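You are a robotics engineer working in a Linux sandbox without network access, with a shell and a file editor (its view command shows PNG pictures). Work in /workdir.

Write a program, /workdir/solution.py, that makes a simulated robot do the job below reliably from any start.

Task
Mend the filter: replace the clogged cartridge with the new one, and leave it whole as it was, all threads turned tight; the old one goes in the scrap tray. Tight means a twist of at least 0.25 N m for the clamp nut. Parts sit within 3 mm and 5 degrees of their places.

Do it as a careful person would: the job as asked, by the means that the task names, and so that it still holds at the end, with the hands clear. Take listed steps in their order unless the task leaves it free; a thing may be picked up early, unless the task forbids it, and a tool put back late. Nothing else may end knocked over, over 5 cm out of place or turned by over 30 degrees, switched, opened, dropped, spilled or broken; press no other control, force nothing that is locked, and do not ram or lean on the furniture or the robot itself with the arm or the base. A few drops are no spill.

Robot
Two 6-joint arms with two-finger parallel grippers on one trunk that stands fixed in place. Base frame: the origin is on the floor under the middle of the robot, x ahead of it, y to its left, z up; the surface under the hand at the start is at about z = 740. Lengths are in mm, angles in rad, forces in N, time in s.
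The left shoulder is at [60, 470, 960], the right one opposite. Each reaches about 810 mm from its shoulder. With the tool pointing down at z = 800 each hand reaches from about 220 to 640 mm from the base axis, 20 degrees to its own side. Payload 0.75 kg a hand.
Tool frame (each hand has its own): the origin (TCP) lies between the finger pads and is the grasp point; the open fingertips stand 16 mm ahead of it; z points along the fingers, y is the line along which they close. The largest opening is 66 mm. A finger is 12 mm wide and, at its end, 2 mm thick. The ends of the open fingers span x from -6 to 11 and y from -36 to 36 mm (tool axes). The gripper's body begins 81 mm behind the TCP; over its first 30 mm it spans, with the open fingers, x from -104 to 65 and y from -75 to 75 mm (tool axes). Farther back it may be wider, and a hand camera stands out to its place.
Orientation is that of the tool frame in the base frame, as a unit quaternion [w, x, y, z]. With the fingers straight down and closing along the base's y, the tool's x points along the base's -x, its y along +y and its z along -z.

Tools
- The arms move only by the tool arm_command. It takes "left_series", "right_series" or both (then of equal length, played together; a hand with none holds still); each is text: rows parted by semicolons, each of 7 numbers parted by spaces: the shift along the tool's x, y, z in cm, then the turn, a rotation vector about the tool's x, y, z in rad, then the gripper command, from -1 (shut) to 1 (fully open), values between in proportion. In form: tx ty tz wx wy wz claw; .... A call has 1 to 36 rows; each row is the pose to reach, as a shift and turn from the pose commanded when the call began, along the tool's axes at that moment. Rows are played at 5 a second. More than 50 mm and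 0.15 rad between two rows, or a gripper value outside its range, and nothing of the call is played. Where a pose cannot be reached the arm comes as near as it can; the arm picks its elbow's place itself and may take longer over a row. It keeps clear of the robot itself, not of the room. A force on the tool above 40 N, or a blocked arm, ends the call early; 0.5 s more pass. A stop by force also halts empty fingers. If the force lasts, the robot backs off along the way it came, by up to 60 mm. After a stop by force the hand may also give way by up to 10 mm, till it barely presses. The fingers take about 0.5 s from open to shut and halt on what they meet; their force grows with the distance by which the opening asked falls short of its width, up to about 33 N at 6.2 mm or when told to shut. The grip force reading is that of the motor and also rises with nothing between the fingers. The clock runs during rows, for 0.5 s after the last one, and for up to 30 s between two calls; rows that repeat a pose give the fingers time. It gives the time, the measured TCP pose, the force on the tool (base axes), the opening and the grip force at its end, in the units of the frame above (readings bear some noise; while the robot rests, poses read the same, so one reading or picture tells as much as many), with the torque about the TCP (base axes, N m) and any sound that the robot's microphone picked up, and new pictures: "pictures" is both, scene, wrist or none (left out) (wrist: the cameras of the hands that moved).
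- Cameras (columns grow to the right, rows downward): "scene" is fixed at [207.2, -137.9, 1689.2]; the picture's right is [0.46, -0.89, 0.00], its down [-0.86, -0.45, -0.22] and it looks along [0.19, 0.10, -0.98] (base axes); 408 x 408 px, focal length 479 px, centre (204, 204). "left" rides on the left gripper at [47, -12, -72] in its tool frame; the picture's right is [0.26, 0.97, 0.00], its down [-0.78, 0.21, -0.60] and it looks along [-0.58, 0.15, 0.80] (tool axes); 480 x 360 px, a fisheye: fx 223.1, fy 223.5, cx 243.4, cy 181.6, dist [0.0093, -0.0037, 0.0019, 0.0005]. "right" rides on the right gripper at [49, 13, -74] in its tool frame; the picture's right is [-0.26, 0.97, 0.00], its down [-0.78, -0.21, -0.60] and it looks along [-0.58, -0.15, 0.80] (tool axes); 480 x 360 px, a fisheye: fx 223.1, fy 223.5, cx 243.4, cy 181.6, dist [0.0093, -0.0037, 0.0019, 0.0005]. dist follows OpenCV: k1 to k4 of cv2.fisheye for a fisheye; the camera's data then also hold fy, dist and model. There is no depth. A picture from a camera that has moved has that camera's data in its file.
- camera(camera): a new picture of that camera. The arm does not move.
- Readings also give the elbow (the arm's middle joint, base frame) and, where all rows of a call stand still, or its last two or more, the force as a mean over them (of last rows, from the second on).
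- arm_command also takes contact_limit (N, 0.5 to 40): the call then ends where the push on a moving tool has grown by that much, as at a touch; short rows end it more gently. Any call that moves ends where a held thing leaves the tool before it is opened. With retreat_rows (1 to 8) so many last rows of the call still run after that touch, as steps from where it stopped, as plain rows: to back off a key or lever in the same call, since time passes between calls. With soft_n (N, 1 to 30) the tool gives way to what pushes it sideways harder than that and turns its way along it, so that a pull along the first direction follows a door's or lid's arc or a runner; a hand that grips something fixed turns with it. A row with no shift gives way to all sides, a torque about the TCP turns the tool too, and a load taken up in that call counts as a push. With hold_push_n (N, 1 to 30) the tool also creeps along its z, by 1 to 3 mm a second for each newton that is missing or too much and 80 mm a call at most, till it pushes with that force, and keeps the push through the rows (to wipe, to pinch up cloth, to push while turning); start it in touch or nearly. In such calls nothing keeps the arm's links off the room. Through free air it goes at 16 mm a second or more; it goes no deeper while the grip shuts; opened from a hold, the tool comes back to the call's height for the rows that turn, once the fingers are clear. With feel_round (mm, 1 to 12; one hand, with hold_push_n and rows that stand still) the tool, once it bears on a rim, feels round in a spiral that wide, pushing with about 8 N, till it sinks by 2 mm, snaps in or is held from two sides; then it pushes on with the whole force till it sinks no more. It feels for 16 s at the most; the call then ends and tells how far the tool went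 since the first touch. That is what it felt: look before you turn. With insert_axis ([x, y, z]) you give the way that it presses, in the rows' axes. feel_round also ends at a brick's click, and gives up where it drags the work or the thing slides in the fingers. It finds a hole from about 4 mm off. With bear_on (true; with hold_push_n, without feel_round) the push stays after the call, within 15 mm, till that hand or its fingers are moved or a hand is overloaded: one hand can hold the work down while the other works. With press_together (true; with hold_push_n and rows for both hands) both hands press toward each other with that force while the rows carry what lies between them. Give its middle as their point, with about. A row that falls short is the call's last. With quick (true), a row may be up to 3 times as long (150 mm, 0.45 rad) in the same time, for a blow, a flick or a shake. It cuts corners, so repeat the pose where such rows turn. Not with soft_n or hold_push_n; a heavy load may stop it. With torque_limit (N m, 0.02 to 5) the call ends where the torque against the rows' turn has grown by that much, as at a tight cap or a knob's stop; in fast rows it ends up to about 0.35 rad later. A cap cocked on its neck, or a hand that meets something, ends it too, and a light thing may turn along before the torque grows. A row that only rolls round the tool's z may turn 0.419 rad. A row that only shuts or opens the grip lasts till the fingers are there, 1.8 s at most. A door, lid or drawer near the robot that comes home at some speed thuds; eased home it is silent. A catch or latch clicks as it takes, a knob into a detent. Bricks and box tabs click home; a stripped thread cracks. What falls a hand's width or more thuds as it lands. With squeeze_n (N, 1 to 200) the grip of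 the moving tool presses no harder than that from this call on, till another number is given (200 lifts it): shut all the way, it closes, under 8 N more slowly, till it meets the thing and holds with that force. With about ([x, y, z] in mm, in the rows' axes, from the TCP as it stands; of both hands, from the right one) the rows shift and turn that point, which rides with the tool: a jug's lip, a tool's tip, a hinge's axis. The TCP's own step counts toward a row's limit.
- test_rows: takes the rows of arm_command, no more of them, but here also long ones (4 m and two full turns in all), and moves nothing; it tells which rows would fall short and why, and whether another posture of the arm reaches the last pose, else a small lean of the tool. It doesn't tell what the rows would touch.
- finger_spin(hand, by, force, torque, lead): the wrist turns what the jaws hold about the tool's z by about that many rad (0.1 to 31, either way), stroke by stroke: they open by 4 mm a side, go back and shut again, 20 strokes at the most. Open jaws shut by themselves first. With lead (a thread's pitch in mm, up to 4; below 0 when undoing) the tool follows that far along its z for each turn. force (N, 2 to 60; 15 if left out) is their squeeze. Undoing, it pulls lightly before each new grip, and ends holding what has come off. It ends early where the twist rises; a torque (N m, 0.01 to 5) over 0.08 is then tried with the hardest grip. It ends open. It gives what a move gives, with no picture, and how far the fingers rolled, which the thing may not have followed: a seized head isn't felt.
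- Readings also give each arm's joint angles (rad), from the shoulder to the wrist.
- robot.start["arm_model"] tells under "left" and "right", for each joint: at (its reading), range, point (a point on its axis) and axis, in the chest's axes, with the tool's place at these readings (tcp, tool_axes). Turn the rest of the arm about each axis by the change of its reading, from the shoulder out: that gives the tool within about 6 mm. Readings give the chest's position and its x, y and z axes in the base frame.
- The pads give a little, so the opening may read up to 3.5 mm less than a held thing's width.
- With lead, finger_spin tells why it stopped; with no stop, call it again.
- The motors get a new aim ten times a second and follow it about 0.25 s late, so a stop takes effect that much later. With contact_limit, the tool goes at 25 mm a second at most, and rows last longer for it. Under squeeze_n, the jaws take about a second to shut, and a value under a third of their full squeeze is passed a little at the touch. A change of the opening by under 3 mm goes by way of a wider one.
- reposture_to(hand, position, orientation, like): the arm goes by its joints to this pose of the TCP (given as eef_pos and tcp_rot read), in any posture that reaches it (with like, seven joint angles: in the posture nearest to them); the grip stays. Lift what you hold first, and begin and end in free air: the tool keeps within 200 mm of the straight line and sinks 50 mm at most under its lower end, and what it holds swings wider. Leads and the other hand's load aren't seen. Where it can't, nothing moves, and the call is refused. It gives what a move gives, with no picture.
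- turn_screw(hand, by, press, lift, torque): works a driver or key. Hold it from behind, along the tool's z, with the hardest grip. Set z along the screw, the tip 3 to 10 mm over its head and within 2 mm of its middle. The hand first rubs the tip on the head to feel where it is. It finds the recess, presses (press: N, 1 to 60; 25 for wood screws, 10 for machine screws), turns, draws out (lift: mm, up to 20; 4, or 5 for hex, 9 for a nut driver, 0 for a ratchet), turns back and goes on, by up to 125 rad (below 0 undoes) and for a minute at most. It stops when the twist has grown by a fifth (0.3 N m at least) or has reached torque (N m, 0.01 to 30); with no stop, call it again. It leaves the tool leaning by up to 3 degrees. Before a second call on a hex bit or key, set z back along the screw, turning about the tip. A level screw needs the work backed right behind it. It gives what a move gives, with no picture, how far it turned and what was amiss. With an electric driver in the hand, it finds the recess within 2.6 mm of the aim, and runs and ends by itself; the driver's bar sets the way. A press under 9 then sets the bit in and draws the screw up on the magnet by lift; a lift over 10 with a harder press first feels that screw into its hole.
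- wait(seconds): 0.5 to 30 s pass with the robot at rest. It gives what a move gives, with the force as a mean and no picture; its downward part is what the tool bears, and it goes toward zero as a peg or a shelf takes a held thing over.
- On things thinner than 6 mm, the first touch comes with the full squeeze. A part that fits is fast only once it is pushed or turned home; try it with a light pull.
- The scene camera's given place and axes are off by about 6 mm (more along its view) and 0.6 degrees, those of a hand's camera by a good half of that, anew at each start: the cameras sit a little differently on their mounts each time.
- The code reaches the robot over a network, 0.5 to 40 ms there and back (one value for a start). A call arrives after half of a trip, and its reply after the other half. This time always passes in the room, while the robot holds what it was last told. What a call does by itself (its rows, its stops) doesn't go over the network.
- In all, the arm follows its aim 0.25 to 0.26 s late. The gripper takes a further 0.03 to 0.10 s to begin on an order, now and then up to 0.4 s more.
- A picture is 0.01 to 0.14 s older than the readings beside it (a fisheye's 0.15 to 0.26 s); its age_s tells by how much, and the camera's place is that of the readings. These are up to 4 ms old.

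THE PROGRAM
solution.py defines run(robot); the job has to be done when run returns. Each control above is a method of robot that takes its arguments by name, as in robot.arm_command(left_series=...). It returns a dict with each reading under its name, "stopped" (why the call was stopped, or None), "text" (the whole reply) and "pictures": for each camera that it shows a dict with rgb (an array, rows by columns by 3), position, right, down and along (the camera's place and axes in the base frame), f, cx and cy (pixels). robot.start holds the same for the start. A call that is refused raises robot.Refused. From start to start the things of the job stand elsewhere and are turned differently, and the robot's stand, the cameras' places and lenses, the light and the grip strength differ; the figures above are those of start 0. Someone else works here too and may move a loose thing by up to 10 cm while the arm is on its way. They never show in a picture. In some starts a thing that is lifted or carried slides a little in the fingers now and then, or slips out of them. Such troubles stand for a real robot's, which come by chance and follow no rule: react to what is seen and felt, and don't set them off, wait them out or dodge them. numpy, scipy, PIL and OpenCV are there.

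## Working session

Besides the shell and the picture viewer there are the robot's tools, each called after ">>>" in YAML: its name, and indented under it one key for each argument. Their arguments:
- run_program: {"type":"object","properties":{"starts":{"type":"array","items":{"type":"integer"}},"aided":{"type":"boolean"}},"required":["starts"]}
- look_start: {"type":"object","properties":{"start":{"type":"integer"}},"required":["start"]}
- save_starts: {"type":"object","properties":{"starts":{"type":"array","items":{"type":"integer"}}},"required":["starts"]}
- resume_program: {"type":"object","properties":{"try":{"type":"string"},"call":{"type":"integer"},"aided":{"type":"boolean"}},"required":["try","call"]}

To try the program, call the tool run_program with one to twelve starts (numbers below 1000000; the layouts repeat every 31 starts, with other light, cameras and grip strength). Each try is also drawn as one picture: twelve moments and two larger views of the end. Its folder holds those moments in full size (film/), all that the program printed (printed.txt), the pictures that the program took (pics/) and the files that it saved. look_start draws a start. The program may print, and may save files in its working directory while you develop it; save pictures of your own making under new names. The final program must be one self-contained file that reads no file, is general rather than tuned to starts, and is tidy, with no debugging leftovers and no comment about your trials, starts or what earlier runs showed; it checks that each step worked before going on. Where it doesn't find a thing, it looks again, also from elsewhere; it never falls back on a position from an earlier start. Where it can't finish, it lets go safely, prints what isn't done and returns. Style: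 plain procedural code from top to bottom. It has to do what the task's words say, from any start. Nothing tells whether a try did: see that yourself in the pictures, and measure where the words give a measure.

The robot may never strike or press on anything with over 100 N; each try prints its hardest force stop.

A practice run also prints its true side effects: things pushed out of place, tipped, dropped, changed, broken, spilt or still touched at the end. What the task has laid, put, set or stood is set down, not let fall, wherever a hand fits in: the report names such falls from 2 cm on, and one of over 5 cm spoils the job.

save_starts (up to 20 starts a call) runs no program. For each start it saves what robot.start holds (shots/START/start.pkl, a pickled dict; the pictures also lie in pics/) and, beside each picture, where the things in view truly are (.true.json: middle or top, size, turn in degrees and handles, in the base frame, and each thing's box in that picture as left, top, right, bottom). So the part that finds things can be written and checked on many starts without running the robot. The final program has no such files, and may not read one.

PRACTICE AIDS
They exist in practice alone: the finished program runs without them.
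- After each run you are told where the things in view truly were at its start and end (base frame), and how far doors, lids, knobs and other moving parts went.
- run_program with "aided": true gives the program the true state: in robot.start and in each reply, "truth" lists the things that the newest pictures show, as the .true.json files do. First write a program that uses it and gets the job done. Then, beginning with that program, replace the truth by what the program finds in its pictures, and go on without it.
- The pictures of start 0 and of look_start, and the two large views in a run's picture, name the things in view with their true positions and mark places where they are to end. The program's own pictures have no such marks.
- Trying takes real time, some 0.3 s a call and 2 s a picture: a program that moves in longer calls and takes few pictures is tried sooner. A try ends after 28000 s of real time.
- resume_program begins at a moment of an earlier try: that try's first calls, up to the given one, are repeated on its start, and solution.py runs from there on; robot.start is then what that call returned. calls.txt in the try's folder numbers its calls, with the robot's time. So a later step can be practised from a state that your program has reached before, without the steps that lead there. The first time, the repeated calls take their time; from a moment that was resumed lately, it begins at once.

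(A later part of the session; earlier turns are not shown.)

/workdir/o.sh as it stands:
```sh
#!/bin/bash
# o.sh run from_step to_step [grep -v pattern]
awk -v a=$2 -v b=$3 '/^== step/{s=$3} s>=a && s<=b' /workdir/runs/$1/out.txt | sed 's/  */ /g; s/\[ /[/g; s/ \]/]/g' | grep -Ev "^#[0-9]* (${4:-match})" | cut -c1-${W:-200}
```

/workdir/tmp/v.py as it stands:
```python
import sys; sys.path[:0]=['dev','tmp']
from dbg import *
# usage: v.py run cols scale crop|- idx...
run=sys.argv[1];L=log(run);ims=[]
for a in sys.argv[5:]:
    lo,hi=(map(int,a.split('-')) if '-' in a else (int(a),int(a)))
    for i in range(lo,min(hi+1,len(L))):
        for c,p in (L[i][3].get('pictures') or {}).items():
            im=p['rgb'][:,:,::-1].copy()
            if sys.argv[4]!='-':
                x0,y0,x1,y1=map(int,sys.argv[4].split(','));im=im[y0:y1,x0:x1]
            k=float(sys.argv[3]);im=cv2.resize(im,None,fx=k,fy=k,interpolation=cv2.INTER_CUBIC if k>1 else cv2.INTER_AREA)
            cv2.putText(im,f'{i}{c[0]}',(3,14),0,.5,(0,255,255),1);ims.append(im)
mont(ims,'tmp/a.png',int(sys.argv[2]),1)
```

>>> run_program:
  starts: [93,94,95,96,97,98,102,104]
  aided: true

```text
start 93: the program ran to its end; ended at 438 s after 325 calls; force stops 0; side effects: none; picture: runs/022_start93/film.png
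truly, at the start (base frame, mm): new cartridge middle [438.0, 131.0, 770.0], turned -7.0 degrees; filter dome middle [415.0, 10.0, 818.0], turned -90.0 degrees; clamp nut middle [415.0, 10.0, 870.0], turned -90.0 degrees; clogged cartridge middle [415.0, 10.0, 818.0], turned -90.0 degrees; scrap top [415.0, -170.0, 744.0], turned -90.0 degrees; scrap tray middle [415.0, -170.0, 757.0], turned -90.0 degrees; white hose plug middle [330.0, 359.0, 748.0], turned 90.0 degrees; red hose plug middle [370.0, 359.0, 748.0], turned 90.0 degrees; blue hose plug middle [290.0, 359.0, 748.0], turned 90.0 degrees; yellow hose plug middle [410.0, 359.0, 748.0], turned 90.0 degrees; green hose plug middle [250.0, 359.0, 748.0], turned 90.0 degrees; filter leaflet middle [702.0, 15.0, 873.0], turned -75.0 degrees
truly, at the end (base frame, mm): new cartridge middle [416.0, 10.0, 818.0], turned -1.0 degrees; filter dome middle [317.0, 158.0, 769.0], turned -47.0 degrees; clamp nut middle [272.0, -33.0, 754.0], turned -133.0 degrees; clogged cartridge middle [378.0, -145.0, 774.0], turned -102.0 degrees; scrap top [415.0, -170.0, 744.0], turned -90.0 degrees; green hose plug middle [250.0, 359.0, 748.0], turned 90.0 degrees; blue hose plug middle [290.0, 359.0, 748.0], turned 90.0 degrees; white hose plug middle [330.0, 359.0, 748.0], turned 90.0 degrees; orange work t-shirt middle [359.0, -509.0, 782.0], its own corners (two of the hem, then the upper outer ends) [[404.0, -414.0, 742.0], [257.0, -480.0, 742.0], [264.0, -531.0, 753.0], [408.0, -475.0, 741.0]], the middle of its top edge [264.0, -548.0, 742.0], 13% lying open; red hose plug middle [370.0, 359.0, 748.0], turned 90.0 degrees; yellow hose plug middle [410.0, 359.0, 748.0], turned 90.0 degrees; scrap tray middle [415.0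, -170.0, 757.0], turned -90.0 degrees
Trying FORCED NEW table 45 0 ([424.0, 143.0, 770.0], 0)
Trying again: the new cartridge slipped out of the fingers.
Trying FORCED DOME table 45 0 ([259.0, 190.0, 769.0], 90)
Trying again: the dome slipped out of the fingers.
Trying again: the dome is not where it was.
Stopped: the dome is nowhere to be seen. Not done: put the dome back; screw the clamp nut tight.

start 94: the program ran to its end; ended at 431 s after 333 calls; force stops 0; side effects: none; picture: runs/022_start94/film.png
truly, at the start (base frame, mm): new cartridge middle [294.0, 209.0, 770.0], turned 31.0 degrees; filter dome middle [415.0, 110.0, 818.0], turned -90.0 degrees; clamp nut middle [415.0, 110.0, 870.0], turned -90.0 degrees; clogged cartridge middle [415.0, 110.0, 818.0], turned -90.0 degrees; scrap top [415.0, -70.0, 744.0], turned -90.0 degrees; scrap tray middle [415.0, -70.0, 757.0], turned -90.0 degrees; white hose plug middle [330.0, 459.0, 748.0], turned 90.0 degrees; red hose plug middle [370.0, 459.0, 748.0], turned 90.0 degrees; blue hose plug middle [290.0, 459.0, 748.0], turned 90.0 degrees; yellow hose plug middle [410.0, 459.0, 748.0], turned 90.0 degrees; green hose plug middle [250.0, 459.0, 748.0], turned 90.0 degrees; filter leaflet middle [637.0, 123.0, 873.0], turned -80.0 degrees; orange work t-shirt middle [359.0, -409.0, 782.0], its own corners (two of the hem, then the upper outer ends) [[404.0, -314.0, 742.0], [257.0, -380.0, 742.0], [264.0, -431.0, 753.0], [408.0, -375.0, 741.0]], the middle of its top edge [264.0, -448.0, 742.0], 13% lying open
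truly, at the end (base frame, mm): new cartridge middle [415.0, 111.0, 818.0], turned 33.0 degrees; filter dome middle [415.0, 110.0, 818.0], turned -90.0 degrees; clamp nut middle [415.0, 110.0, 870.0], turned 161.0 degrees; clogged cartridge middle [405.0, -64.0, 774.0], turned -101.0 degrees; orange work t-shirt middle [359.0, -409.0, 782.0], its own corners (two of the hem, then the upper outer ends) [[404.0, -314.0, 742.0], [257.0, -380.0, 742.0], [264.0, -431.0, 753.0], [408.0, -375.0, 741.0]], the middle of its top edge [264.0, -448.0, 742.0], 13% lying open; red hose plug middle [370.0, 459.0, 748.0], turned 90.0 degrees; yellow hose plug middle [410.0, 459.0, 748.0], turned 90.0 degrees
Trying FAKE tray (-80, -20)
Trying FAKE move NEW (-60, 70)
Trying again: the new cartridge is not where it was.
Trying FAKE move DOME (20, 90)
Trying FAKE move NUT (-70, 60)
Done: the filter is whole and tight, and the clogged cartridge is in the tray.

start 95: the program ran to its end; ended at 399 s after 296 calls; force stops 0; side effects: none; picture: runs/022_start95/film.png
truly, at the start (base frame, mm): new cartridge middle [578.0, 136.0, 770.0], turned -170.0 degrees; filter dome middle [465.0, 110.0, 818.0], turned -90.0 degrees; clamp nut middle [465.0, 110.0, 870.0], turned -90.0 degrees; clogged cartridge middle [465.0, 110.0, 818.0], turned -90.0 degrees; scrap top [465.0, -70.0, 744.0], turned -90.0 degrees; scrap tray middle [465.0, -70.0, 757.0], turned -90.0 degrees; orange work t-shirt middle [409.0, -409.0, 782.0], its own corners (two of the hem, then the upper outer ends) [[454.0, -314.0, 742.0], [307.0, -380.0, 742.0], [314.0, -431.0, 753.0], [458.0, -375.0, 741.0]], the middle of its top edge [314.0, -448.0, 742.0], 13% lying open; green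 hose plug middle [300.0, 459.0, 748.0], turned 90.0 degrees
truly, at the end (base frame, mm): new cartridge middle [464.0, 110.0, 818.0], turned -174.0 degrees; filter dome middle [448.0, 281.0, 769.0], turned -108.0 degrees; clamp nut middle [316.0, 113.0, 754.0], turned -128.0 degrees; clogged cartridge middle [425.0, -45.0, 774.0], turned -100.0 degrees; scrap top [465.0, -70.0, 744.0], turned -90.0 degrees; orange work t-shirt middle [409.0, -409.0, 782.0], its own corners (two of the hem, then the upper outer ends) [[454.0, -314.0, 742.0], [307.0, -380.0, 742.0], [314.0, -431.0, 753.0], [458.0, -375.0, 741.0]], the middle of its top edge [314.0, -448.0, 742.0], 13% lying open; red hose plug middle [420.0, 459.0, 748.0], turned 90.0 degrees; yellow hose plug middle [460.0, 459.0, 748.0], turned 90.0 degrees
Trying FORCED NEW table 35 0 ([569.0, 142.0, 770.0], 0)
Trying again: the new cartridge slipped out of the fingers.
Trying again: the new cartridge is not where it was.
Trying FORCED DOME table 35 0 ([448.0, 281.0, 769.0], 90)
Trying again: the dome slipped out of the fingers.
Stopped: the dome is nowhere to be seen. Not done: put the dome back; screw the clamp nut tight.

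start 96: the program ran to its end; ended at 225 s after 123 calls; force stops 0; side effects: none; picture: runs/022_start96/film.png
truly, at the start (base frame, mm): new cartridge middle [461.0, 250.0, 770.0], turned -98.0 degrees; filter dome middle [415.0, 60.0, 818.0], turned -90.0 degrees; clamp nut middle [415.0, 60.0, 870.0], turned -90.0 degrees; clogged cartridge middle [415.0, 60.0, 818.0], turned -90.0 degrees; scrap top [415.0, -120.0, 744.0], turned -90.0 degrees; red hose plug middle [370.0, 409.0, 748.0], turned 90.0 degrees; yellow hose plug middle [410.0, 409.0, 748.0], turned 90.0 degrees; white hose plug middle [330.0, 409.0, 748.0], turned 90.0 degrees; blue hose plug middle [290.0, 409.0, 748.0], turned 90.0 degrees; scrap tray middle [415.0, -120.0, 757.0], turned -90.0 degrees; green hose plug middle [250.0, 409.0, 748.0], turned 90.0 degrees; filter leaflet middle [683.0, 150.0, 873.0], turned -79.0 degrees
truly, at the end (base frame, mm): new cartridge middle [461.0, 250.0, 770.0], turned -98.0 degrees; filter dome middle [415.0, 60.0, 818.0], turned -90.0 degrees; clamp nut middle [597.0, -18.0, 754.0], turned 152.0 degrees; clogged cartridge middle [415.0, 60.0, 818.0], turned -90.0 degrees; scrap top [415.0, -120.0, 744.0], turned -90.0 degrees; orange work t-shirt middle [359.0, -459.0, 782.0], its own corners (two of the hem, then the upper outer ends) [[404.0, -363.0, 742.0], [257.0, -430.0, 742.0], [264.0, -481.0, 753.0], [408.0, -425.0, 741.0]], the middle of its top edge [264.0, -498.0, 742.0], 13% lying open; green hose plug middle [250.0, 409.0, 748.0], turned 90.0 degrees; blue hose plug middle [290.0, 409.0, 748.0], turned 90.0 degrees; white hose plug middle [330.0, 409.0, 748.0], turned 90.0 degrees; red hose plug middle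 [370.0, 409.0, 748.0], turned 90.0 degrees; yellow hose plug middle [410.0, 409.0, 748.0], turned 90.0 degrees; scrap tray middle [415.0, -120.0, 757.0], turned -90.0 degrees
Trying FORCED NUT rod 8 -0.1 ([597.0, -18.0, 754.0], 180)
Trying again: the clamp nut slipped out of the fingers.
Stopped: the clamp nut is nowhere to be seen. Not done: take the clamp nut off; take the dome off; put the clo

start 97: the program ran to its end; ended at 836 s after 782 calls; force stops 0; side effects: none; picture: runs/022_start97/film.png
truly, at the start (base frame, mm): new cartridge middle [456.0, 169.0, 770.0], turned 178.0 degrees; filter dome middle [415.0, 60.0, 818.0], turned -90.0 degrees; clamp nut middle [415.0, 60.0, 870.0], turned -90.0 degrees; clogged cartridge middle [415.0, 60.0, 818.0], turned -90.0 degrees; scrap top [415.0, -120.0, 744.0], turned -90.0 degrees; scrap tray middle [415.0, -120.0, 757.0], turned -90.0 degrees; orange work t-shirt middle [359.0, -459.0, 782.0], its own corners (two of the hem, then the upper outer ends) [[404.0, -364.0, 742.0], [257.0, -430.0, 742.0], [264.0, -481.0, 753.0], [408.0, -425.0, 741.0]], the middle of its top edge [264.0, -498.0, 742.0], 13% lying open; green hose plug middle [250.0, 409.0, 748.0], turned 90.0 degrees; blue hose plug middle [290.0, 409.0, 748.0], turned 90.0 degrees; white hose plug middle [330.0, 409.0, 748.0], turned 90.0 degrees
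truly, at the end (base frame, mm): new cartridge middle [415.0, 60.0, 818.0], turned 149.0 degrees; filter dome middle [415.0, 59.0, 818.0], turned -166.0 degrees; clamp nut middle [415.0, 60.0, 870.0], turned -138.0 degrees; clogged cartridge middle [377.0, -101.0, 774.0], turned -106.0 degrees; orange work t-shirt middle [359.0, -459.0, 782.0], its own corners (two of the hem, then the upper outer ends) [[404.0, -364.0, 742.0], [257.0, -430.0, 742.0], [264.0, -481.0, 753.0], [408.0, -425.0, 741.0]], the middle of its top edge [264.0, -498.0, 742.0], 13% lying open; blue hose plug middle [290.0, 409.0, 748.0], turned 90.0 degrees; white hose plug middle [330.0, 409.0, 748.0], turned 90.0 degrees; red hose plug middle [370.0, 409.0, 748.0], turned 90.0 degrees; yellow hose plug middle [410.0, 409.0, 748.0], turned 90.0 degrees; scrap tray middle [415.0, -120.0, 757.0], turned -90.0 degrees
Trying FORCED NUT rod -5 0 ([553.0, 211.0, 756.0], 53)
Trying again: the clamp nut slipped out of the fingers.
Trying again: the new cartridge is not where it was.
Trying again: the dome slipped out of the fingers.
Done: the filter is whole and tight, and the clogged cartridge is in the tray.

start 98: the program ran to its end; ended at 468 s after 379 calls; force stops 0; side effects: none; picture: runs/022_start98/film.png
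truly, at the start (base frame, mm): new cartridge middle [516.0, 50.0, 770.0], turned 52.0 degrees; filter dome middle [415.0, 110.0, 818.0], turned -90.0 degrees; clamp nut middle [415.0, 110.0, 870.0], turned -90.0 degrees; clogged cartridge middle [415.0, 110.0, 818.0], turned -90.0 degrees; scrap top [415.0, -70.0, 744.0], turned -90.0 degrees; scrap tray middle [415.0, -70.0, 757.0], turned -90.0 degrees; white hose plug middle [330.0, 459.0, 748.0], turned 90.0 degrees; blue hose plug middle [290.0, 459.0, 748.0], turned 90.0 degrees; red hose plug middle [370.0, 459.0, 748.0], turned 90.0 degrees; green hose plug middle [250.0, 459.0, 748.0], turned 90.0 degrees; yellow hose plug middle [410.0, 459.0, 748.0], turned 90.0 degrees; filter leaflet middle [693.0, 160.0, 873.0], turned -81.0 degrees; orange work t-shirt middle [359.0, -409.0, 782.0], its own corners (two of the hem, then the upper outer ends) [[404.0, -314.0, 742.0], [257.0, -380.0, 742.0], [264.0, -431.0, 753.0], [408.0, -375.0, 741.0]], the middle of its top edge [264.0, -448.0, 742.0], 13% lying open
truly, at the end (base frame, mm): new cartridge middle [415.0, 110.0, 818.0], turned 72.0 degrees; filter dome middle [415.0, 110.0, 818.0], turned -176.0 degrees; clamp nut middle [415.0, 110.0, 870.0], turned 146.0 degrees; clogged cartridge middle [405.0, -65.0, 774.0], turned -102.0 degrees; scrap top [415.0, -70.0, 744.0], turned -90.0 degrees; orange work t-shirt middle [359.0, -409.0, 782.0], its own corners (two of the hem, then the upper outer ends) [[404.0, -314.0, 742.0], [257.0, -380.0, 742.0], [264.0, -431.0, 753.0], [408.0, -375.0, 741.0]], the middle of its top edge [264.0, -448.0, 742.0], 13% lying open; yellow hose plug middle [410.0, 459.0, 748.0], turned 90.0 degrees
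Trying LEAN 626
Done: the filter is whole and tight, and the clogged cartridge is in the tray.

start 102: the program ran to its end; ended at 447 s after 349 calls; force stops 0; side effects: none; picture: runs/022_start102/film.png
truly, at the start (base frame, mm): new cartridge middle [303.0, 130.0, 770.0], turned 147.0 degrees; filter dome middle [415.0, 60.0, 818.0], turned -90.0 degrees; clamp nut middle [415.0, 60.0, 870.0], turned -90.0 degrees; clogged cartridge middle [415.0, 60.0, 818.0], turned -90.0 degrees; scrap top [415.0, -120.0, 744.0], turned -90.0 degrees; scrap tray middle [415.0, -120.0, 757.0], turned -90.0 degrees; white hose plug middle [330.0, 409.0, 748.0], turned 90.0 degrees; blue hose plug middle [290.0, 409.0, 748.0], turned 90.0 degrees; red hose plug middle [370.0, 409.0, 748.0], turned 90.0 degrees; green hose plug middle [250.0, 409.0, 748.0], turned 90.0 degrees; yellow hose plug middle [410.0, 409.0, 748.0], turned 90.0 degrees; filter leaflet middle [724.0, 192.0, 873.0], turned -92.0 degrees
truly, at the end (base frame, mm): new cartridge middle [415.0, 59.0, 818.0], turned 151.0 degrees; filter dome middle [415.0, 61.0, 818.0], turned -65.0 degrees; clamp nut middle [415.0, 60.0, 870.0], turned -144.0 degrees; clogged cartridge middle [373.0, -96.0, 774.0], turned -105.0 degrees; scrap top [415.0, -120.0, 744.0], turned -90.0 degrees; orange work t-shirt middle [359.0, -459.0, 782.0], its own corners (two of the hem, then the upper outer ends) [[404.0, -363.0, 742.0], [257.0, -430.0, 742.0], [264.0, -481.0, 753.0], [408.0, -425.0, 741.0]], the middle of its top edge [264.0, -498.0, 742.0], 13% lying open; white hose plug middle [330.0, 409.0, 748.0], turned 90.0 degrees; red hose plug middle [370.0, 409.0, 748.0], turned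 90.0 degrees; yellow hose plug middle [410.0, 409.0, 748.0], turned 90.0 degrees; scrap tray middle [415.0, -120.0, 757.0], turned -90.0 degrees
Trying FORCED DOME table 30 -0.8 ([464.0, 170.0, 778.0], 0)
Trying again: the dome slipped out of the fingers.
Done: the filter is whole and tight, and the clogged cartridge is in the tray.

start 104: the program ran to its end; ended at 533 s after 416 calls; force stops 0; side effects: none; picture: runs/022_start104/film.png
truly, at the start (base frame, mm): new cartridge middle [432.0, 185.0, 770.0], turned 23.0 degrees; filter dome middle [415.0, 60.0, 818.0], turned -90.0 degrees; clamp nut middle [415.0, 60.0, 870.0], turned -90.0 degrees; clogged cartridge middle [415.0, 60.0, 818.0], turned -90.0 degrees; scrap top [415.0, -120.0, 744.0], turned -90.0 degrees; scrap tray middle [415.0, -120.0, 757.0], turned -90.0 degrees; red hose plug middle [370.0, 409.0, 748.0], turned 90.0 degrees; white hose plug middle [330.0, 409.0, 748.0], turned 90.0 degrees; yellow hose plug middle [410.0, 409.0, 748.0], turned 90.0 degrees; blue hose plug middle [290.0, 409.0, 748.0], turned 90.0 degrees; green hose plug middle [250.0, 409.0, 748.0], turned 90.0 degrees; filter leaflet middle [706.0, 36.0, 873.0], turned -89.0 degrees; orange work t-shirt middle [359.0, -459.0, 782.0], its own corners (two of the hem, then the upper outer ends) [[404.0, -364.0, 742.0], [257.0, -430.0, 742.0], [264.0, -481.0, 753.0], [408.0, -425.0, 741.0]], the middle of its top edge [264.0, -498.0, 742.0], 13% lying open
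truly, at the end (base frame, mm): new cartridge middle [416.0, 60.0, 818.0], turned 56.0 degrees; filter dome middle [415.0, 59.0, 818.0], turned -86.0 degrees; clamp nut middle [415.0, 60.0, 870.0], turned -138.0 degrees; clogged cartridge middle [378.0, -95.0, 774.0], turned 140.0 degrees; scrap top [415.0, -120.0, 744.0], turned -90.0 degrees; orange work t-shirt middle [359.0, -459.0, 782.0], its own corners (two of the hem, then the upper outer ends) [[404.0, -364.0, 742.0], [257.0, -430.0, 742.0], [264.0, -481.0, 753.0], [408.0, -425.0, 741.0]], the middle of its top edge [264.0, -498.0, 742.0], 13% lying open; blue hose plug middle [290.0, 409.0, 748.0], turned 90.0 degrees; white hose plug middle [330.0, 409.0, 748.0], turned 90.0 degrees; red hose plug middle [370.0, 409.0, 748.0], turned 90.0 degrees; yellow hose plug middle [410.0, 409.0, 748.0], turned 90.0 degrees; scrap tray middle [415.0, -120.0, 757.0], turned -90.0 degrees
Trying FORCED DOME rod 5 0 ([415.0, 60.0, 818.0], 0)
Trying again: the dome slipped out of the fingers.
Trying FORCED OLD rod 0 0 ([577.0, 147.0, 759.0], 90)
Trying again: the clogged cartridge slipped out of the fingers.
Done: the filter is whole and tight, and the clogged cartridge is in the tray.
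```

```bash
cd /workdir && F="settle|measure |lower_to|let_go|ease_down"; W=150 ./o.sh 022_start97 4 5 "$F" | grep -v "lower_to/" | sed 's/ F \[[^]]*\]//' | head -60; echo; W=150 ./o.sh 022_start93 5 5 "$F"| grep -v "lower_to/" | sed 's/ F \[[^]]*\]//'; echo;  W=150 ./o.sh 022_start95 4 5 "$F"| grep -v "lower_to/" | sed 's/ F \[[^]]*\]//'
```

```text
== step 4 fit_new_cartridge call 255 t 326.0
#255 plan_grip lean 0.16 twist -1.20 stretch 497 cost 0
#260 recognise 0.79 new cartridge at [454. 164.3 769.8] tilt 0 hd -157 err [-2. -4.7 -0.2] tilt 0
#265 look_again RAISED the new cartridge is not where it was t338 tcp [454.7 164.9 798.1] ax [-2.2 -8.9] op 51.9
Trying again: the new cartridge is not where it was.
#272 seat_gap inf [511.0, 191.0, 770.0]
#275 recognise 0.00 new cartridge at [466.2 130.8 770.] tilt 0 hd 9 err [-44.8 -60.2 -0.] tilt 0
#275 recognise 0.87 new cartridge at [511. 191.7 769.8] tilt 0 hd 59 err [-0. 0.7 -0.2] tilt 0
#275 plan_grip lean 0.28 twist 0.00 stretch 483 cost 0
#280 recognise 0.82 new cartridge at [511.7 191.8 770.2] tilt 0 hd 9 err [0.7 0.8 0.2] tilt 0
#287 look_again new cartridge at [511.4 192.3 770.2] tilt 0 hd 169 err [0.4 1.3 0.2] tilt 0
#291 close_on t363 tcp [508.2 193.9 793.7] ax [13.9 -7.7] op 36.8 foot [101.4 128.4 0.]
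#297 check_hold [10.5 2.8 52.] [-14.7 -0.1] new cartridge at [420.4 59.3 929.6] tilt 2 hd 143 err [0.4 -0.7 1.6] tilt 0
#309 check_hold [8.9 2.9 51.2] [-12.5 -0.2] new cartridge at [416.1 59.3 819.6] tilt 3 hd 139 err [0.1 0.3 1.6] tilt 0
#309 put_on_rod t382 tcp [411.5 59.9 841.4] ax [10.3 -11.] op 36.1 foot [2. -1.7 49.7]
#313 seat_gap 0.8 [415.0, 60.0, 818.0]
== step 5 fit_dome call 313 t 386.4
#313 plan_grip lean 0.08 twist 0.00 stretch 379 cost 0
#318 recognise 0.66 dome at [279. 146.1 778.] tilt 0 hd -16 err [-1. 1.1 -0.] tilt 0
#323 look_again dome at [279.1 146.7 777.4] tilt 0 hd -60 err [-0.9 1.7 -0.6] tilt 0
#329 close_on t402 tcp [278. 145.9 809.9] ax [2.7 -3.7] op 56.2 foot [-133.1 90.4 -0.7]
 #330 rise/move/push row 8: the held thing left the tool t404 tcp [277.2 145.7 912.5] ax [2.5 -3.3] op 45.2 foot [-134.1 90.8 101.9]
#330 put_on_rod RAISED the dome slipped out of the fingers t404 tcp [277.2 145.7 912.5] ax [2.5 -3.3] op 45.2 foot [-134.1 90.8 101.9]
Trying again: the dome slipped out of the fingers.
#336 seat_gap inf [286.0, 146.0, 778.0]
#339 recognise 0.55 dome at [285.2 146.1 777.9] tilt 0 hd -42 err [-0.8 0.1 -0.1] tilt 0
#339 plan_grip lean 0.08 twist 0.00 stretch 383 cost 0
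#342 recognise 0.61 dome at [285.8 146.2 777.] tilt 0 hd -56 err [-0.2 0.2 -1.] tilt 0
#347 look_again dome at [285.7 146.9 777.] tilt 0 hd -43 err [-0.3 0.9 -1.] tilt 0
#348 close_on t421 tcp [285.3 146.1 812.1] ax [2.9 -3.4] op 56.0 foot [-126.4 91.8 -1.]
#352 check_hold [5.8 2.6 73.6] [-3.9 -1.4] dome at [417.4 60.3 941.9] tilt 2 hd 168 err [-1.6 -0.7 -0.1] tilt 1
 #368 put_on_rod/press_down/push row 3: it sank and bears again, or is held from two sides ['the left tool went since the first touch: [-4.4, 0.7, -8.
#368 press_down t446 tcp [412.1 58.8 862.8] ax [1.6 -2.7] op 56.0 foot [-2.9 1.4 49.]
#371 press_down t451 tcp [414.5 59.1 854.2] ax [3.2 -2.6] op 56.0 foot [-0.5 0.6 40.4]
#372 press_down t452 tcp [413.9 58.4 854.7] ax [1.9 -3.9] op 56.0 foot [-0.7 -0.5 40.9]
#374 check_hold [5.9 2.8 73.5] [-4.9 -0.] dome at [415.3 59.9 818.9] tilt 1 hd 12 err [0.3 -0.1 -0.1] tilt 1
#374 put_on_rod t454 tcp [413.9 58.4 854.7] ax [1.9 -3.9] op 56.0 foot [-0.6 -0.3 40.9]
#378 seat_gap -0.2 [414.0, 60.0, 818.0]

== step 5 fit_dome call 214 t 267.4
#214 plan_grip lean 0.24 twist 0.00 stretch 364 cost 0
#219 recognise 0.64 dome at [285.1 127.1 778.] tilt 0 hd -4 err [-0.9 -0.9 -0.] tilt 0
#225 look_again dome at [284.8 126.9 777.8] tilt 0 hd -6 err [-1.2 -1.1 -0.2] tilt 0
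#228 close_on t281 tcp [283.5 128.6 811.9] ax [7.6 -11.5] op 56.3 foot [-128.8 119.2 -0.3]
Trying FORCED DOME table 45 0 ([259.0, 190.0, 769.0], 90)
#234 put_on_rod RAISED the dome slipped out of the fingers t289 tcp [280.7 136.5 976.] ax [7. -9.7] op 45.0 foot [-132.3 129.4 163.8]
Trying again: the dome slipped out of the fingers.
#238 seat_gap inf [259.0, 190.0, 769.0]
#241 recognise 0.12 dome at [262.4 161.5 778.] tilt 180 hd -171 err [3.4 -28.5 9.] tilt 90
#241 recognise 0.21 dome at [266.4 175.9 778.1] tilt 180 hd -125 err [7.4 -14.1 9.1] tilt 90
#241 recognise 0.20 dome at [266.7 175.8 778.] tilt 180 hd -143 err [7.7 -14.2 9.] tilt 90
#245 search 0.79 dome at [252. 203.4 778.] tilt 0 hd -124 err [-7. 13.4 9.] tilt 90
#248 recognise 0.51 dome at [258.4 189.9 768.2] tilt 90 hd 114 err [-0.6 -0.1 -0.8] tilt 90
#248 plan_grip lean 0.00 twist -0.22 stretch 337 cost 2
#251 recognise 0.56 dome at [257.2 188.9 769.2] tilt 90 hd 113 err [-1.8 -1.1 0.2] tilt 90
#256 look_again dome at [257.6 188.5 770.2] tilt 90 hd 113 err [-1.4 -1.5 1.2] tilt 90
#257 close_on t316 tcp [254. 195.6 780.] ax [-0.2 -0.1] op 56.5 foot [-141.1 146.5 29.5]
#257 free_spot [315.6 161.1 740.] twist 1.6
#262 check_hold [-46. -0.2 12.2] [57.3 0.2] dome at [349.9 187.3 908.9] tilt 89 hd -138 err [-0.1 2.3 0.9] tilt 90
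#269 plan_grip lean 0.88 twist 1.64 stretch 444 cost 6
#274 recognise 0.00 dome at [276.1 116. 778.] tilt 0 hd -124 err [-40.9 -42. 9.] tilt 90
#274 recognise 0.09 dome at [672.6 419.8 768.2] tilt 90 hd 96 err [355.6 261.8 -0.8] tilt 90
#274 recognise 0.15 dome at [555. 138.8 768.] tilt 90 hd -29 err [238. -19.2 -1.] tilt 90
Trying again: the dome is not where it was.
#280 seat_gap inf [317.0, 158.0, 769.0]
#283 recognise 0.15 dome at [302.8 164. 778.] tilt 0 hd 53 err [-14.2 6. 9.] tilt 90
#283 recognise 0.17 dome at [317. 143.8 768.] tilt 90 hd -48 err [0. -14.2 -1.] tilt 90
#283 recognise 0.17 dome at [317. 143.8 768.] tilt 90 hd -48 err [0. -14.2 -1.] tilt 90
#286 search 0.73 dome at [314.9 157.9 768.] tilt 90 hd 31 err [-2.1 -0.1 -1.] tilt 90
#289 recognise 0.14 dome at [307.6 163.3 778.] tilt 0 hd -21 err [-9.4 5.3 9.] tilt 90
#289 recognise 0.14 dome at [307.6 163.3 778.] tilt 0 hd -21 err [-9.4 5.3 9.] tilt 90
#289 recognise 0.14 dome at [307.6 163.3 778.] tilt 0 hd -21 err [-9.4 5.3 9.] tilt 90
#291 search 0.73 dome at [587.5 182.3 768.] tilt 90 hd 31 err [270.5 24.3 -1.] tilt 90
#294 recognise 0.28 dome at [596.1 179.5 768.] tilt 90 hd 15 err [279.1 21.5 -1.] tilt 90
#294 recognise 0.28 dome at [596.1 179.5 768.] tilt 90 hd 15 err [279.1 21.5 -1.] tilt 90
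#294 recognise 0.28 dome at [596.1 179.5 768.] tilt 90 hd 15 err [279.1 21.5 -1.] tilt 90
#297 search 0.74 dome at [675.4 216.5 768.] tilt 90 hd 1 err [358.4 58.5 -1.] tilt 90
#300 recognise 0.25 dome at [670.7 208. 768.] tilt 90 hd 170 err [353.7 50. -1.] tilt 90
#300 recognise 0.25 dome at [670.7 208. 768.] tilt 90 hd 170 err [353.7 50. -1.] tilt 90
#300 recognise 0.25 dome at [670.7 208. 768.] tilt 90 hd 170 err [353.7 50. -1.] tilt 90
#303 search 0.73 dome at [700.7 389.6 768.] tilt 90 hd 1 err [383.7 231.6 -1.] tilt 90
#306 recognise 0.28 dome at [705.1 408.2 768.] tilt 90 hd -3 err [388.1 250.2 -1.] tilt 90
#306 recognise 0.32 dome at [688.3 420.2 768.] tilt 90 hd 89 err [371.3 262.2 -1.] tilt 90
#306 recognise 0.32 dome at [688.3 420.2 768.] tilt 90 hd 89 err [371.3 262.2 -1.] tilt 90
#309 search 0.71 dome at [567.3 482. 768.] tilt 90 hd 91 err [250.3 324. -1.] tilt 90
#312 recognise 0.19 dome at [528.2 483.8 778.] tilt 180 hd -138 err [211.2 325.8 9.] tilt 90
#312 recognise 0.26 dome at [553. 415.7 768.] tilt 90 hd 0 err [236. 257.7 -1.] tilt 90
#312 recognise 0.34 dome at [542.8 402.7 768.] tilt 90 hd -90 err [225.8 244.7 -1.] tilt 90
#315 search 0.71 dome at [572.8 435.2 768.] tilt 90 hd 91 err [255.8 277.2 -1.] tilt 90
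#318 recognise 0.18 dome at [537.1 428.7 768.] tilt 90 hd 99 err [220.1 270.7 -1.] tilt 90
#318 recognise 0.21 dome at [533.6 487. 778.] tilt 180 hd -58 err [216.6 329. 9.] tilt 90
#318 recognise 0.31 dome at [684.5 422.9 768.] tilt 90 hd 90 err [367.5 264.9 -1.] tilt 90
#320 search 0.65 dome at [594.5 71.3 768.] tilt 90 hd 91 err [277.5 -86.7 -1.] tilt 90
#323 recognise 0.15 dome at [619.3 101.9 768.1] tilt 90 hd 4 err [302.3 -56.1 -0.9] tilt 90
#323 recognise 0.16 dome at [619.4 101.9 768.] tilt 90 hd 4 err [302.4 -56.1 -1.] tilt 90
#323 recognise 0.21 dome at [588.8 159.5 768.] tilt 90 hd -79 err [271.8 1.5 -1.] tilt 90
Stopped: the dome is nowhere to be seen. Not done: put the dome back; screw the clamp nut tight.

== step 4 fit_new_cartridge call 146 t 198.2
#146 plan_grip lean 0.16 twist 0.00 stretch 582 cost 9
#151 recognise 0.88 new cartridge at [578.4 136.3 769.9] tilt 0 hd 14 err [0.4 0.3 -0.1] tilt 0
#156 look_again new cartridge at [578.4 136.6 769.8] tilt 0 hd 177 err [0.4 0.6 -0.2] tilt 0
#161 close_on t214 tcp [577.5 136.8 794.7] ax [8. -4.6] op 36.1 foot [116.1 20.7 0.1]
Trying FORCED NEW table 35 0 ([569.0, 142.0, 770.0], 0)
#167 put_on_rod RAISED the new cartridge slipped out of the fingers t222 tcp [572.6 141. 957.3] ax [14.3 -8.2] op 27.0 foot [117.3 21
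Trying again: the new cartridge slipped out of the fingers.
#171 seat_gap inf [569.0, 142.0, 770.0]
#174 recognise 0.92 new cartridge at [569.7 142.3 769.8] tilt 0 hd 11 err [0.7 0.3 -0.2] tilt 0
#174 plan_grip lean 0.12 twist 0.00 stretch 588 cost 11
#177 recognise 0.00 new cartridge at [604.9 153.5 770.] tilt 0 hd 21 err [7.9 92.5 -0.] tilt 0
#177 recognise 0.17 new cartridge at [655.5 73.7 758.9] tilt 90 hd 57 err [58.5 12.7 -11.1] tilt 0
#177 recognise 0.28 new cartridge at [669.5 101.2 759.] tilt 90 hd 83 err [72.5 40.2 -11.] tilt 0
Trying again: the new cartridge is not where it was.
#183 seat_gap inf [597.0, 61.0, 770.0]
#186 recognise 0.00 new cartridge at [602.7 177.5 770.] tilt 0 hd 21 err [5.7 116.5 -0.] tilt 0
#186 recognise 0.13 new cartridge at [648.3 73.7 759.] tilt 90 hd -140 err [51.3 12.7 -11.] tilt 0
#186 recognise 0.82 new cartridge at [598.1 61.6 769.9] tilt 0 hd -66 err [1.1 0.6 -0.1] tilt 0
#186 plan_grip lean 0.48 twist 0.00 stretch 584 cost 14
#190 recognise 0.79 new cartridge at [597. 61.9 770.3] tilt 0 hd -127 err [0. 0.9 0.3] tilt 0
#195 look_again new cartridge at [599.9 60.6 769.3] tilt 1 hd 166 err [2.9 -0.4 -0.7] tilt 0
#200 close_on t253 tcp [597.1 62.5 792.4] ax [22.4 -15.6] op 35.7 foot [133.7 -55.1 -1.1]
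#205 check_hold [21.8 -0.2 47.] [-24.4 0.2] new cartridge at [465.6 112.5 938.3] tilt 4 hd 141 err [0.6 -0.5 1.3] tilt 1
#220 check_hold [21.3 -0.2 46.4] [-23.2 0.2] new cartridge at [465.1 109.6 820.1] tilt 1 hd 140 err [0.1 -0.4 1.1] tilt 2
#220 put_on_rod t275 tcp [465.3 109.6 841.2] ax [19. -15.4] op 35.7 foot [0.6 -0.9 50.1]
#224 seat_gap 0.2 [464.0, 110.0, 818.0]
== step 5 fit_dome call 224 t 278.9
#224 plan_grip lean 0.08 twist 0.00 stretch 481 cost 0
#229 recognise 0.63 dome at [499.9 264.4 777.9] tilt 0 hd -52 err [-0.1 1.4 -0.1] tilt 0
#234 look_again dome at [500.4 264.3 778.] tilt 0 hd -39 err [0.4 1.3 0.] tilt 0
#239 close_on t294 tcp [500.1 264.4 809.1] ax [3.9 -1.8] op 56.6 foot [40. 153.3 0.3]
Trying FORCED DOME table 35 0 ([448.0, 281.0, 769.0], 90)
#245 put_on_rod RAISED the dome slipped out of the fingers t302 tcp [496.4 265.9 973.] ax [2.5 -1.4] op 45.0 foot [34.7 155.6 164.3]
Trying again: the dome slipped out of the fingers.
#249 seat_gap inf [448.0, 281.0, 769.0]
#252 recognise 0.16 dome at [461.3 279.5 778.] tilt 180 hd -97 err [13.3 -1.5 9.] tilt 90
#252 recognise 0.20 dome at [458.1 280. 778.] tilt 180 hd 75 err [10.1 -1. 9.] tilt 90
#252 recognise 0.20 dome at [458.1 280. 778.] tilt 180 hd 75 err [10.1 -1. 9.] tilt 90
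#256 search 0.80 dome at [512.4 74.5 768.] tilt 90 hd 152 err [64.4 -206.5 -1.] tilt 90
#259 recognise 0.17 dome at [474.1 108.9 784.] tilt 180 hd -144 err [26.1 -172.1 15.] tilt 90
#259 recognise 0.27 dome at [480.4 125.8 774.] tilt 90 hd 90 err [32.4 -155.2 5.] tilt 90
#259 recognise 0.28 dome at [480.3 126.1 774.1] tilt 90 hd 90 err [32.3 -154.9 5.1] tilt 90
#261 search 0.75 dome at [727.6 514.6 768.] tilt 90 hd 2 err [279.6 233.6 -1.] tilt 90
#264 recognise 0.37 dome at [738. 521.6 767.9] tilt 90 hd -91 err [290. 240.6 -1.1] tilt 90
#264 recognise 0.37 dome at [738. 521.6 767.9] tilt 90 hd -91 err [290. 240.6 -1.1] tilt 90
#264 recognise 0.37 dome at [738. 521.6 767.9] tilt 90 hd -91 err [290. 240.6 -1.1] tilt 90
#268 search 0.77 dome at [439.7 284.8 778.] tilt 0 hd 21 err [-8.3 3.8 9.] tilt 90
#271 recognise 0.30 dome at [449.8 288.6 768.] tilt 90 hd 160 err [1.8 7.6 -1.] tilt 90
#271 recognise 0.30 dome at [449.8 288.6 768.] tilt 90 hd 160 err [1.8 7.6 -1.] tilt 90
#271 recognise 0.30 dome at [449.8 288.6 768.] tilt 90 hd 160 err [1.8 7.6 -1.] tilt 90
#274 search 0.75 dome at [682.9 233.7 768.] tilt 90 hd 92 err [234.9 -47.3 -1.] tilt 90
#277 recognise 0.33 dome at [694.7 236.6 768.] tilt 90 hd -94 err [246.7 -44.4 -1.] tilt 90
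#277 recognise 0.33 dome at [694.7 236.6 768.] tilt 90 hd -94 err [246.7 -44.4 -1.] tilt 90
#277 recognise 0.33 dome at [694.7 236.6 768.] tilt 90 hd -94 err [246.7 -44.4 -1.] tilt 90
#280 search 0.67 dome at [624.2 548.2 768.] tilt 90 hd 92 err [176.2 267.2 -1.] tilt 90
#283 recognise 0.20 dome at [576.4 581. 767.9] tilt 90 hd -8 err [128.4 300. -1.1] tilt 90
#283 recognise 0.23 dome at [588.7 587.9 778.] tilt 180 hd 156 err [140.7 306.9 9.] tilt 90
#283 recognise 0.23 dome at [588.7 587.9 778.] tilt 180 hd 156 err [140.7 306.9 9.] tilt 90
#286 search 0.71 dome at [696.1 261.7 778.] tilt 0 hd 21 err [248.1 -19.3 9.] tilt 90
#289 recognise 0.33 dome at [693.8 239. 768.1] tilt 90 hd 84 err [245.8 -42. -0.9] tilt 90
#289 recognise 0.33 dome at [693.8 239. 768.1] tilt 90 hd 84 err [245.8 -42. -0.9] tilt 90
#289 recognise 0.33 dome at [693.8 239. 768.1] tilt 90 hd 84 err [245.8 -42. -0.9] tilt 90
#291 search 0.66 dome at [677. 158.7 768.] tilt 90 hd 92 err [229. -122.3 -1.] tilt 90
#294 recognise 0.21 dome at [681.1 150. 767.9] tilt 90 hd -94 err [233.1 -131. -1.1] tilt 90
#294 recognise 0.21 dome at [681.1 150. 767.9] tilt 90 hd -94 err [233.1 -131. -1.1] tilt 90
#294 recognise 0.31 dome at [693. 233.2 767.9] tilt 90 hd -94 err [245. -47.8 -1.1] tilt 90
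Stopped: the dome is nowhere to be seen. Not done: put the dome back; screw the clamp nut tight.
```

```bash
cd /workdir && F="settle|lower_to|let_go|ease_down|close_on"; W=140 ./o.sh 022_start97 0 1 "$F" | grep -v "lower_to/" | sed 's/ F \[[^]]*\]//' | head -44; python3 tmp/v.py 022_start93 4 1 120,0,400,260 241 274 283 289 && cp tmp/a.png tmp/b.png;  python3 tmp/v.py 022_start95 4 1 120,0,400,260 252 271 264 277; python3 -c "
import cv2,numpy as np
cv2.imwrite('tmp/a.png',np.vstack([cv2.imread('tmp/b.png'),cv2.imread('tmp/a.png')]))"
```

```text
== step 0 survey call 0 t 0.0
#5 measure_mount 0.92 [51.6 -13.4 -73.3]
#5 search 0.87 filter at [415.2 51. 812.] tilt 0 hd 0
#8 measure_mount 0.89 [51.7 -13.3 -73.5]
#8 measure 0.95 moved [1.7 -1.9 -7. 0.1 0.8 -2.2]
#11 measure 1.00 moved [1.9 -1.6 -0.5 0. -0. 0.2]
#14 measure 0.96 moved [1.1 -0.2 3. -0.2 -0.1 -0.]
#17 measure 1.00 moved [0.7 0.3 -0.1 -0.1 0. -0.1]
#20 measure 0.96 moved [-0.7 0.6 -0.5 -0. 0. -0.1]
#23 measure 0.99 moved [0.1 0.2 0.7 0. 0.1 0.1]
#26 measure 0.99 moved [-1.5 -1.6 -4.3 0.1 -0.1 -0.]
#26 search 0.69 scrap tray at [443.9 -114.2 757.5] tilt 0 hd 9 err [28.9 5.8 0.5] tilt 0
#26 search 0.83 new cartridge at [457.6 169.1 770.] tilt 0 hd 9 err [1.6 0.1 -0.] tilt 0
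#30 measure 0.99 moved [-0.5 1.5 -0.6 -0.3 0.3 -0.1]
#30 search 0.69 scrap tray at [394.5 -113.8 757.5] tilt 0 hd 9 err [-20.5 6.2 0.5] tilt 0
#30 search 0.66 new cartridge at [456.5 169.1 770.] tilt 0 hd 9 err [0.5 0.1 -0.] tilt 0
#33 measure 1.00 moved [1.4 -0.5 -0.5 0.2 0.6 0.1]
#33 search 0.97 scrap tray at [417.8 -120.9 757.5] tilt 0 hd 9 err [2.8 -0.9 0.5] tilt 0
#33 search 0.79 new cartridge at [456.8 170.1 770.] tilt 0 hd 9 err [0.8 1.1 -0.] tilt 0
== step 1 take_nut_off call 33 t 33.9
#39 measure 0.98 moved [-0.3 0.9 0.3 -0. -0.1 -0.1]
#94 draw_off_rod t130 tcp [413. 60.4 900.6] ax [-0.6 0.6] op 33.9 foot [-2.3 1.2 137.2]
Trying FORCED NUT rod -5 0 ([553.0, 211.0, 756.0], 53)
#99 free_spot [269.4 -0.4 740.] twist 0.0
Trying again: the clamp nut slipped out of the fingers.
#105 seat_gap inf [553.0, 211.0, 756.0]
#108 search 0.79 clamp nut at [547.7 210.8 756.2] tilt 56 hd -28 err [-5.3 -0.2 0.2] tilt 53
#111 recognise 0.69 clamp nut at [551.5 210.6 758.9] tilt 90 hd -20 err [-1.5 -0.4 2.9] tilt 53
#111 plan_grip lean 0.44 twist 0.10 stretch 485 cost 24
#115 recognise 0.77 clamp nut at [554.8 212.6 756.] tilt 56 hd -20 err [1.8 1.6 -0.] tilt 53
#115 plan_grip lean 0.48 twist 0.11 stretch 480 cost 28
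#117 recognise 0.78 clamp nut at [554.8 212.6 756.] tilt 56 hd -20 err [1.8 1.6 0.] tilt 53
#123 look_again clamp nut at [554.5 212.8 758.2] tilt 55 hd -19 err [1.5 1.8 2.2] tilt 53
#130 free_spot [309.2 209.3 740.] twist 1.6
#135 check_hold [18.8 3.1 11.4] [-56.9 -0.5] clamp nut at [334.1 232.7 916.8] tilt 83 hd 48 err [-3.9 5.7 -2.2] tilt 79
#141 plan_grip lean 0.75 twist 1.56 stretch 395 cost 11
#146 recognise 0.61 clamp nut at [305.2 208.3 759.1] tilt 90 hd 49 err [-6.8 0.3 0.1] tilt 90
#152 look_again clamp nut at [305.2 209.5 759.5] tilt 89 hd 49 err [-6.8 1.5 0.5] tilt 90
#157 free_spot [309.2 209.3 740.] twist 1.6
#161 check_hold [14.5 2.5 22.1] [-42.4 -0.6] clamp nut at [330.4 235.3 909.1] tilt 47 hd 48 err [-4.6 4.3 -0.9] tilt 47
#169 plan_grip lean 0.00 twist 0.00 stretch 367 cost 0
#175 recognise 0.96 clamp nut at [309.8 202.7 754.] tilt 0 hd -29 err [-1.2 1.7 -0.] tilt 0
#182 look_again clamp nut at [310.1 203.5 753.5] tilt 0 hd -18 err [-0.9 2.5 -0.5] tilt 0
#186 free_spot [269.4 -0.4 740.] twist 0.0
```

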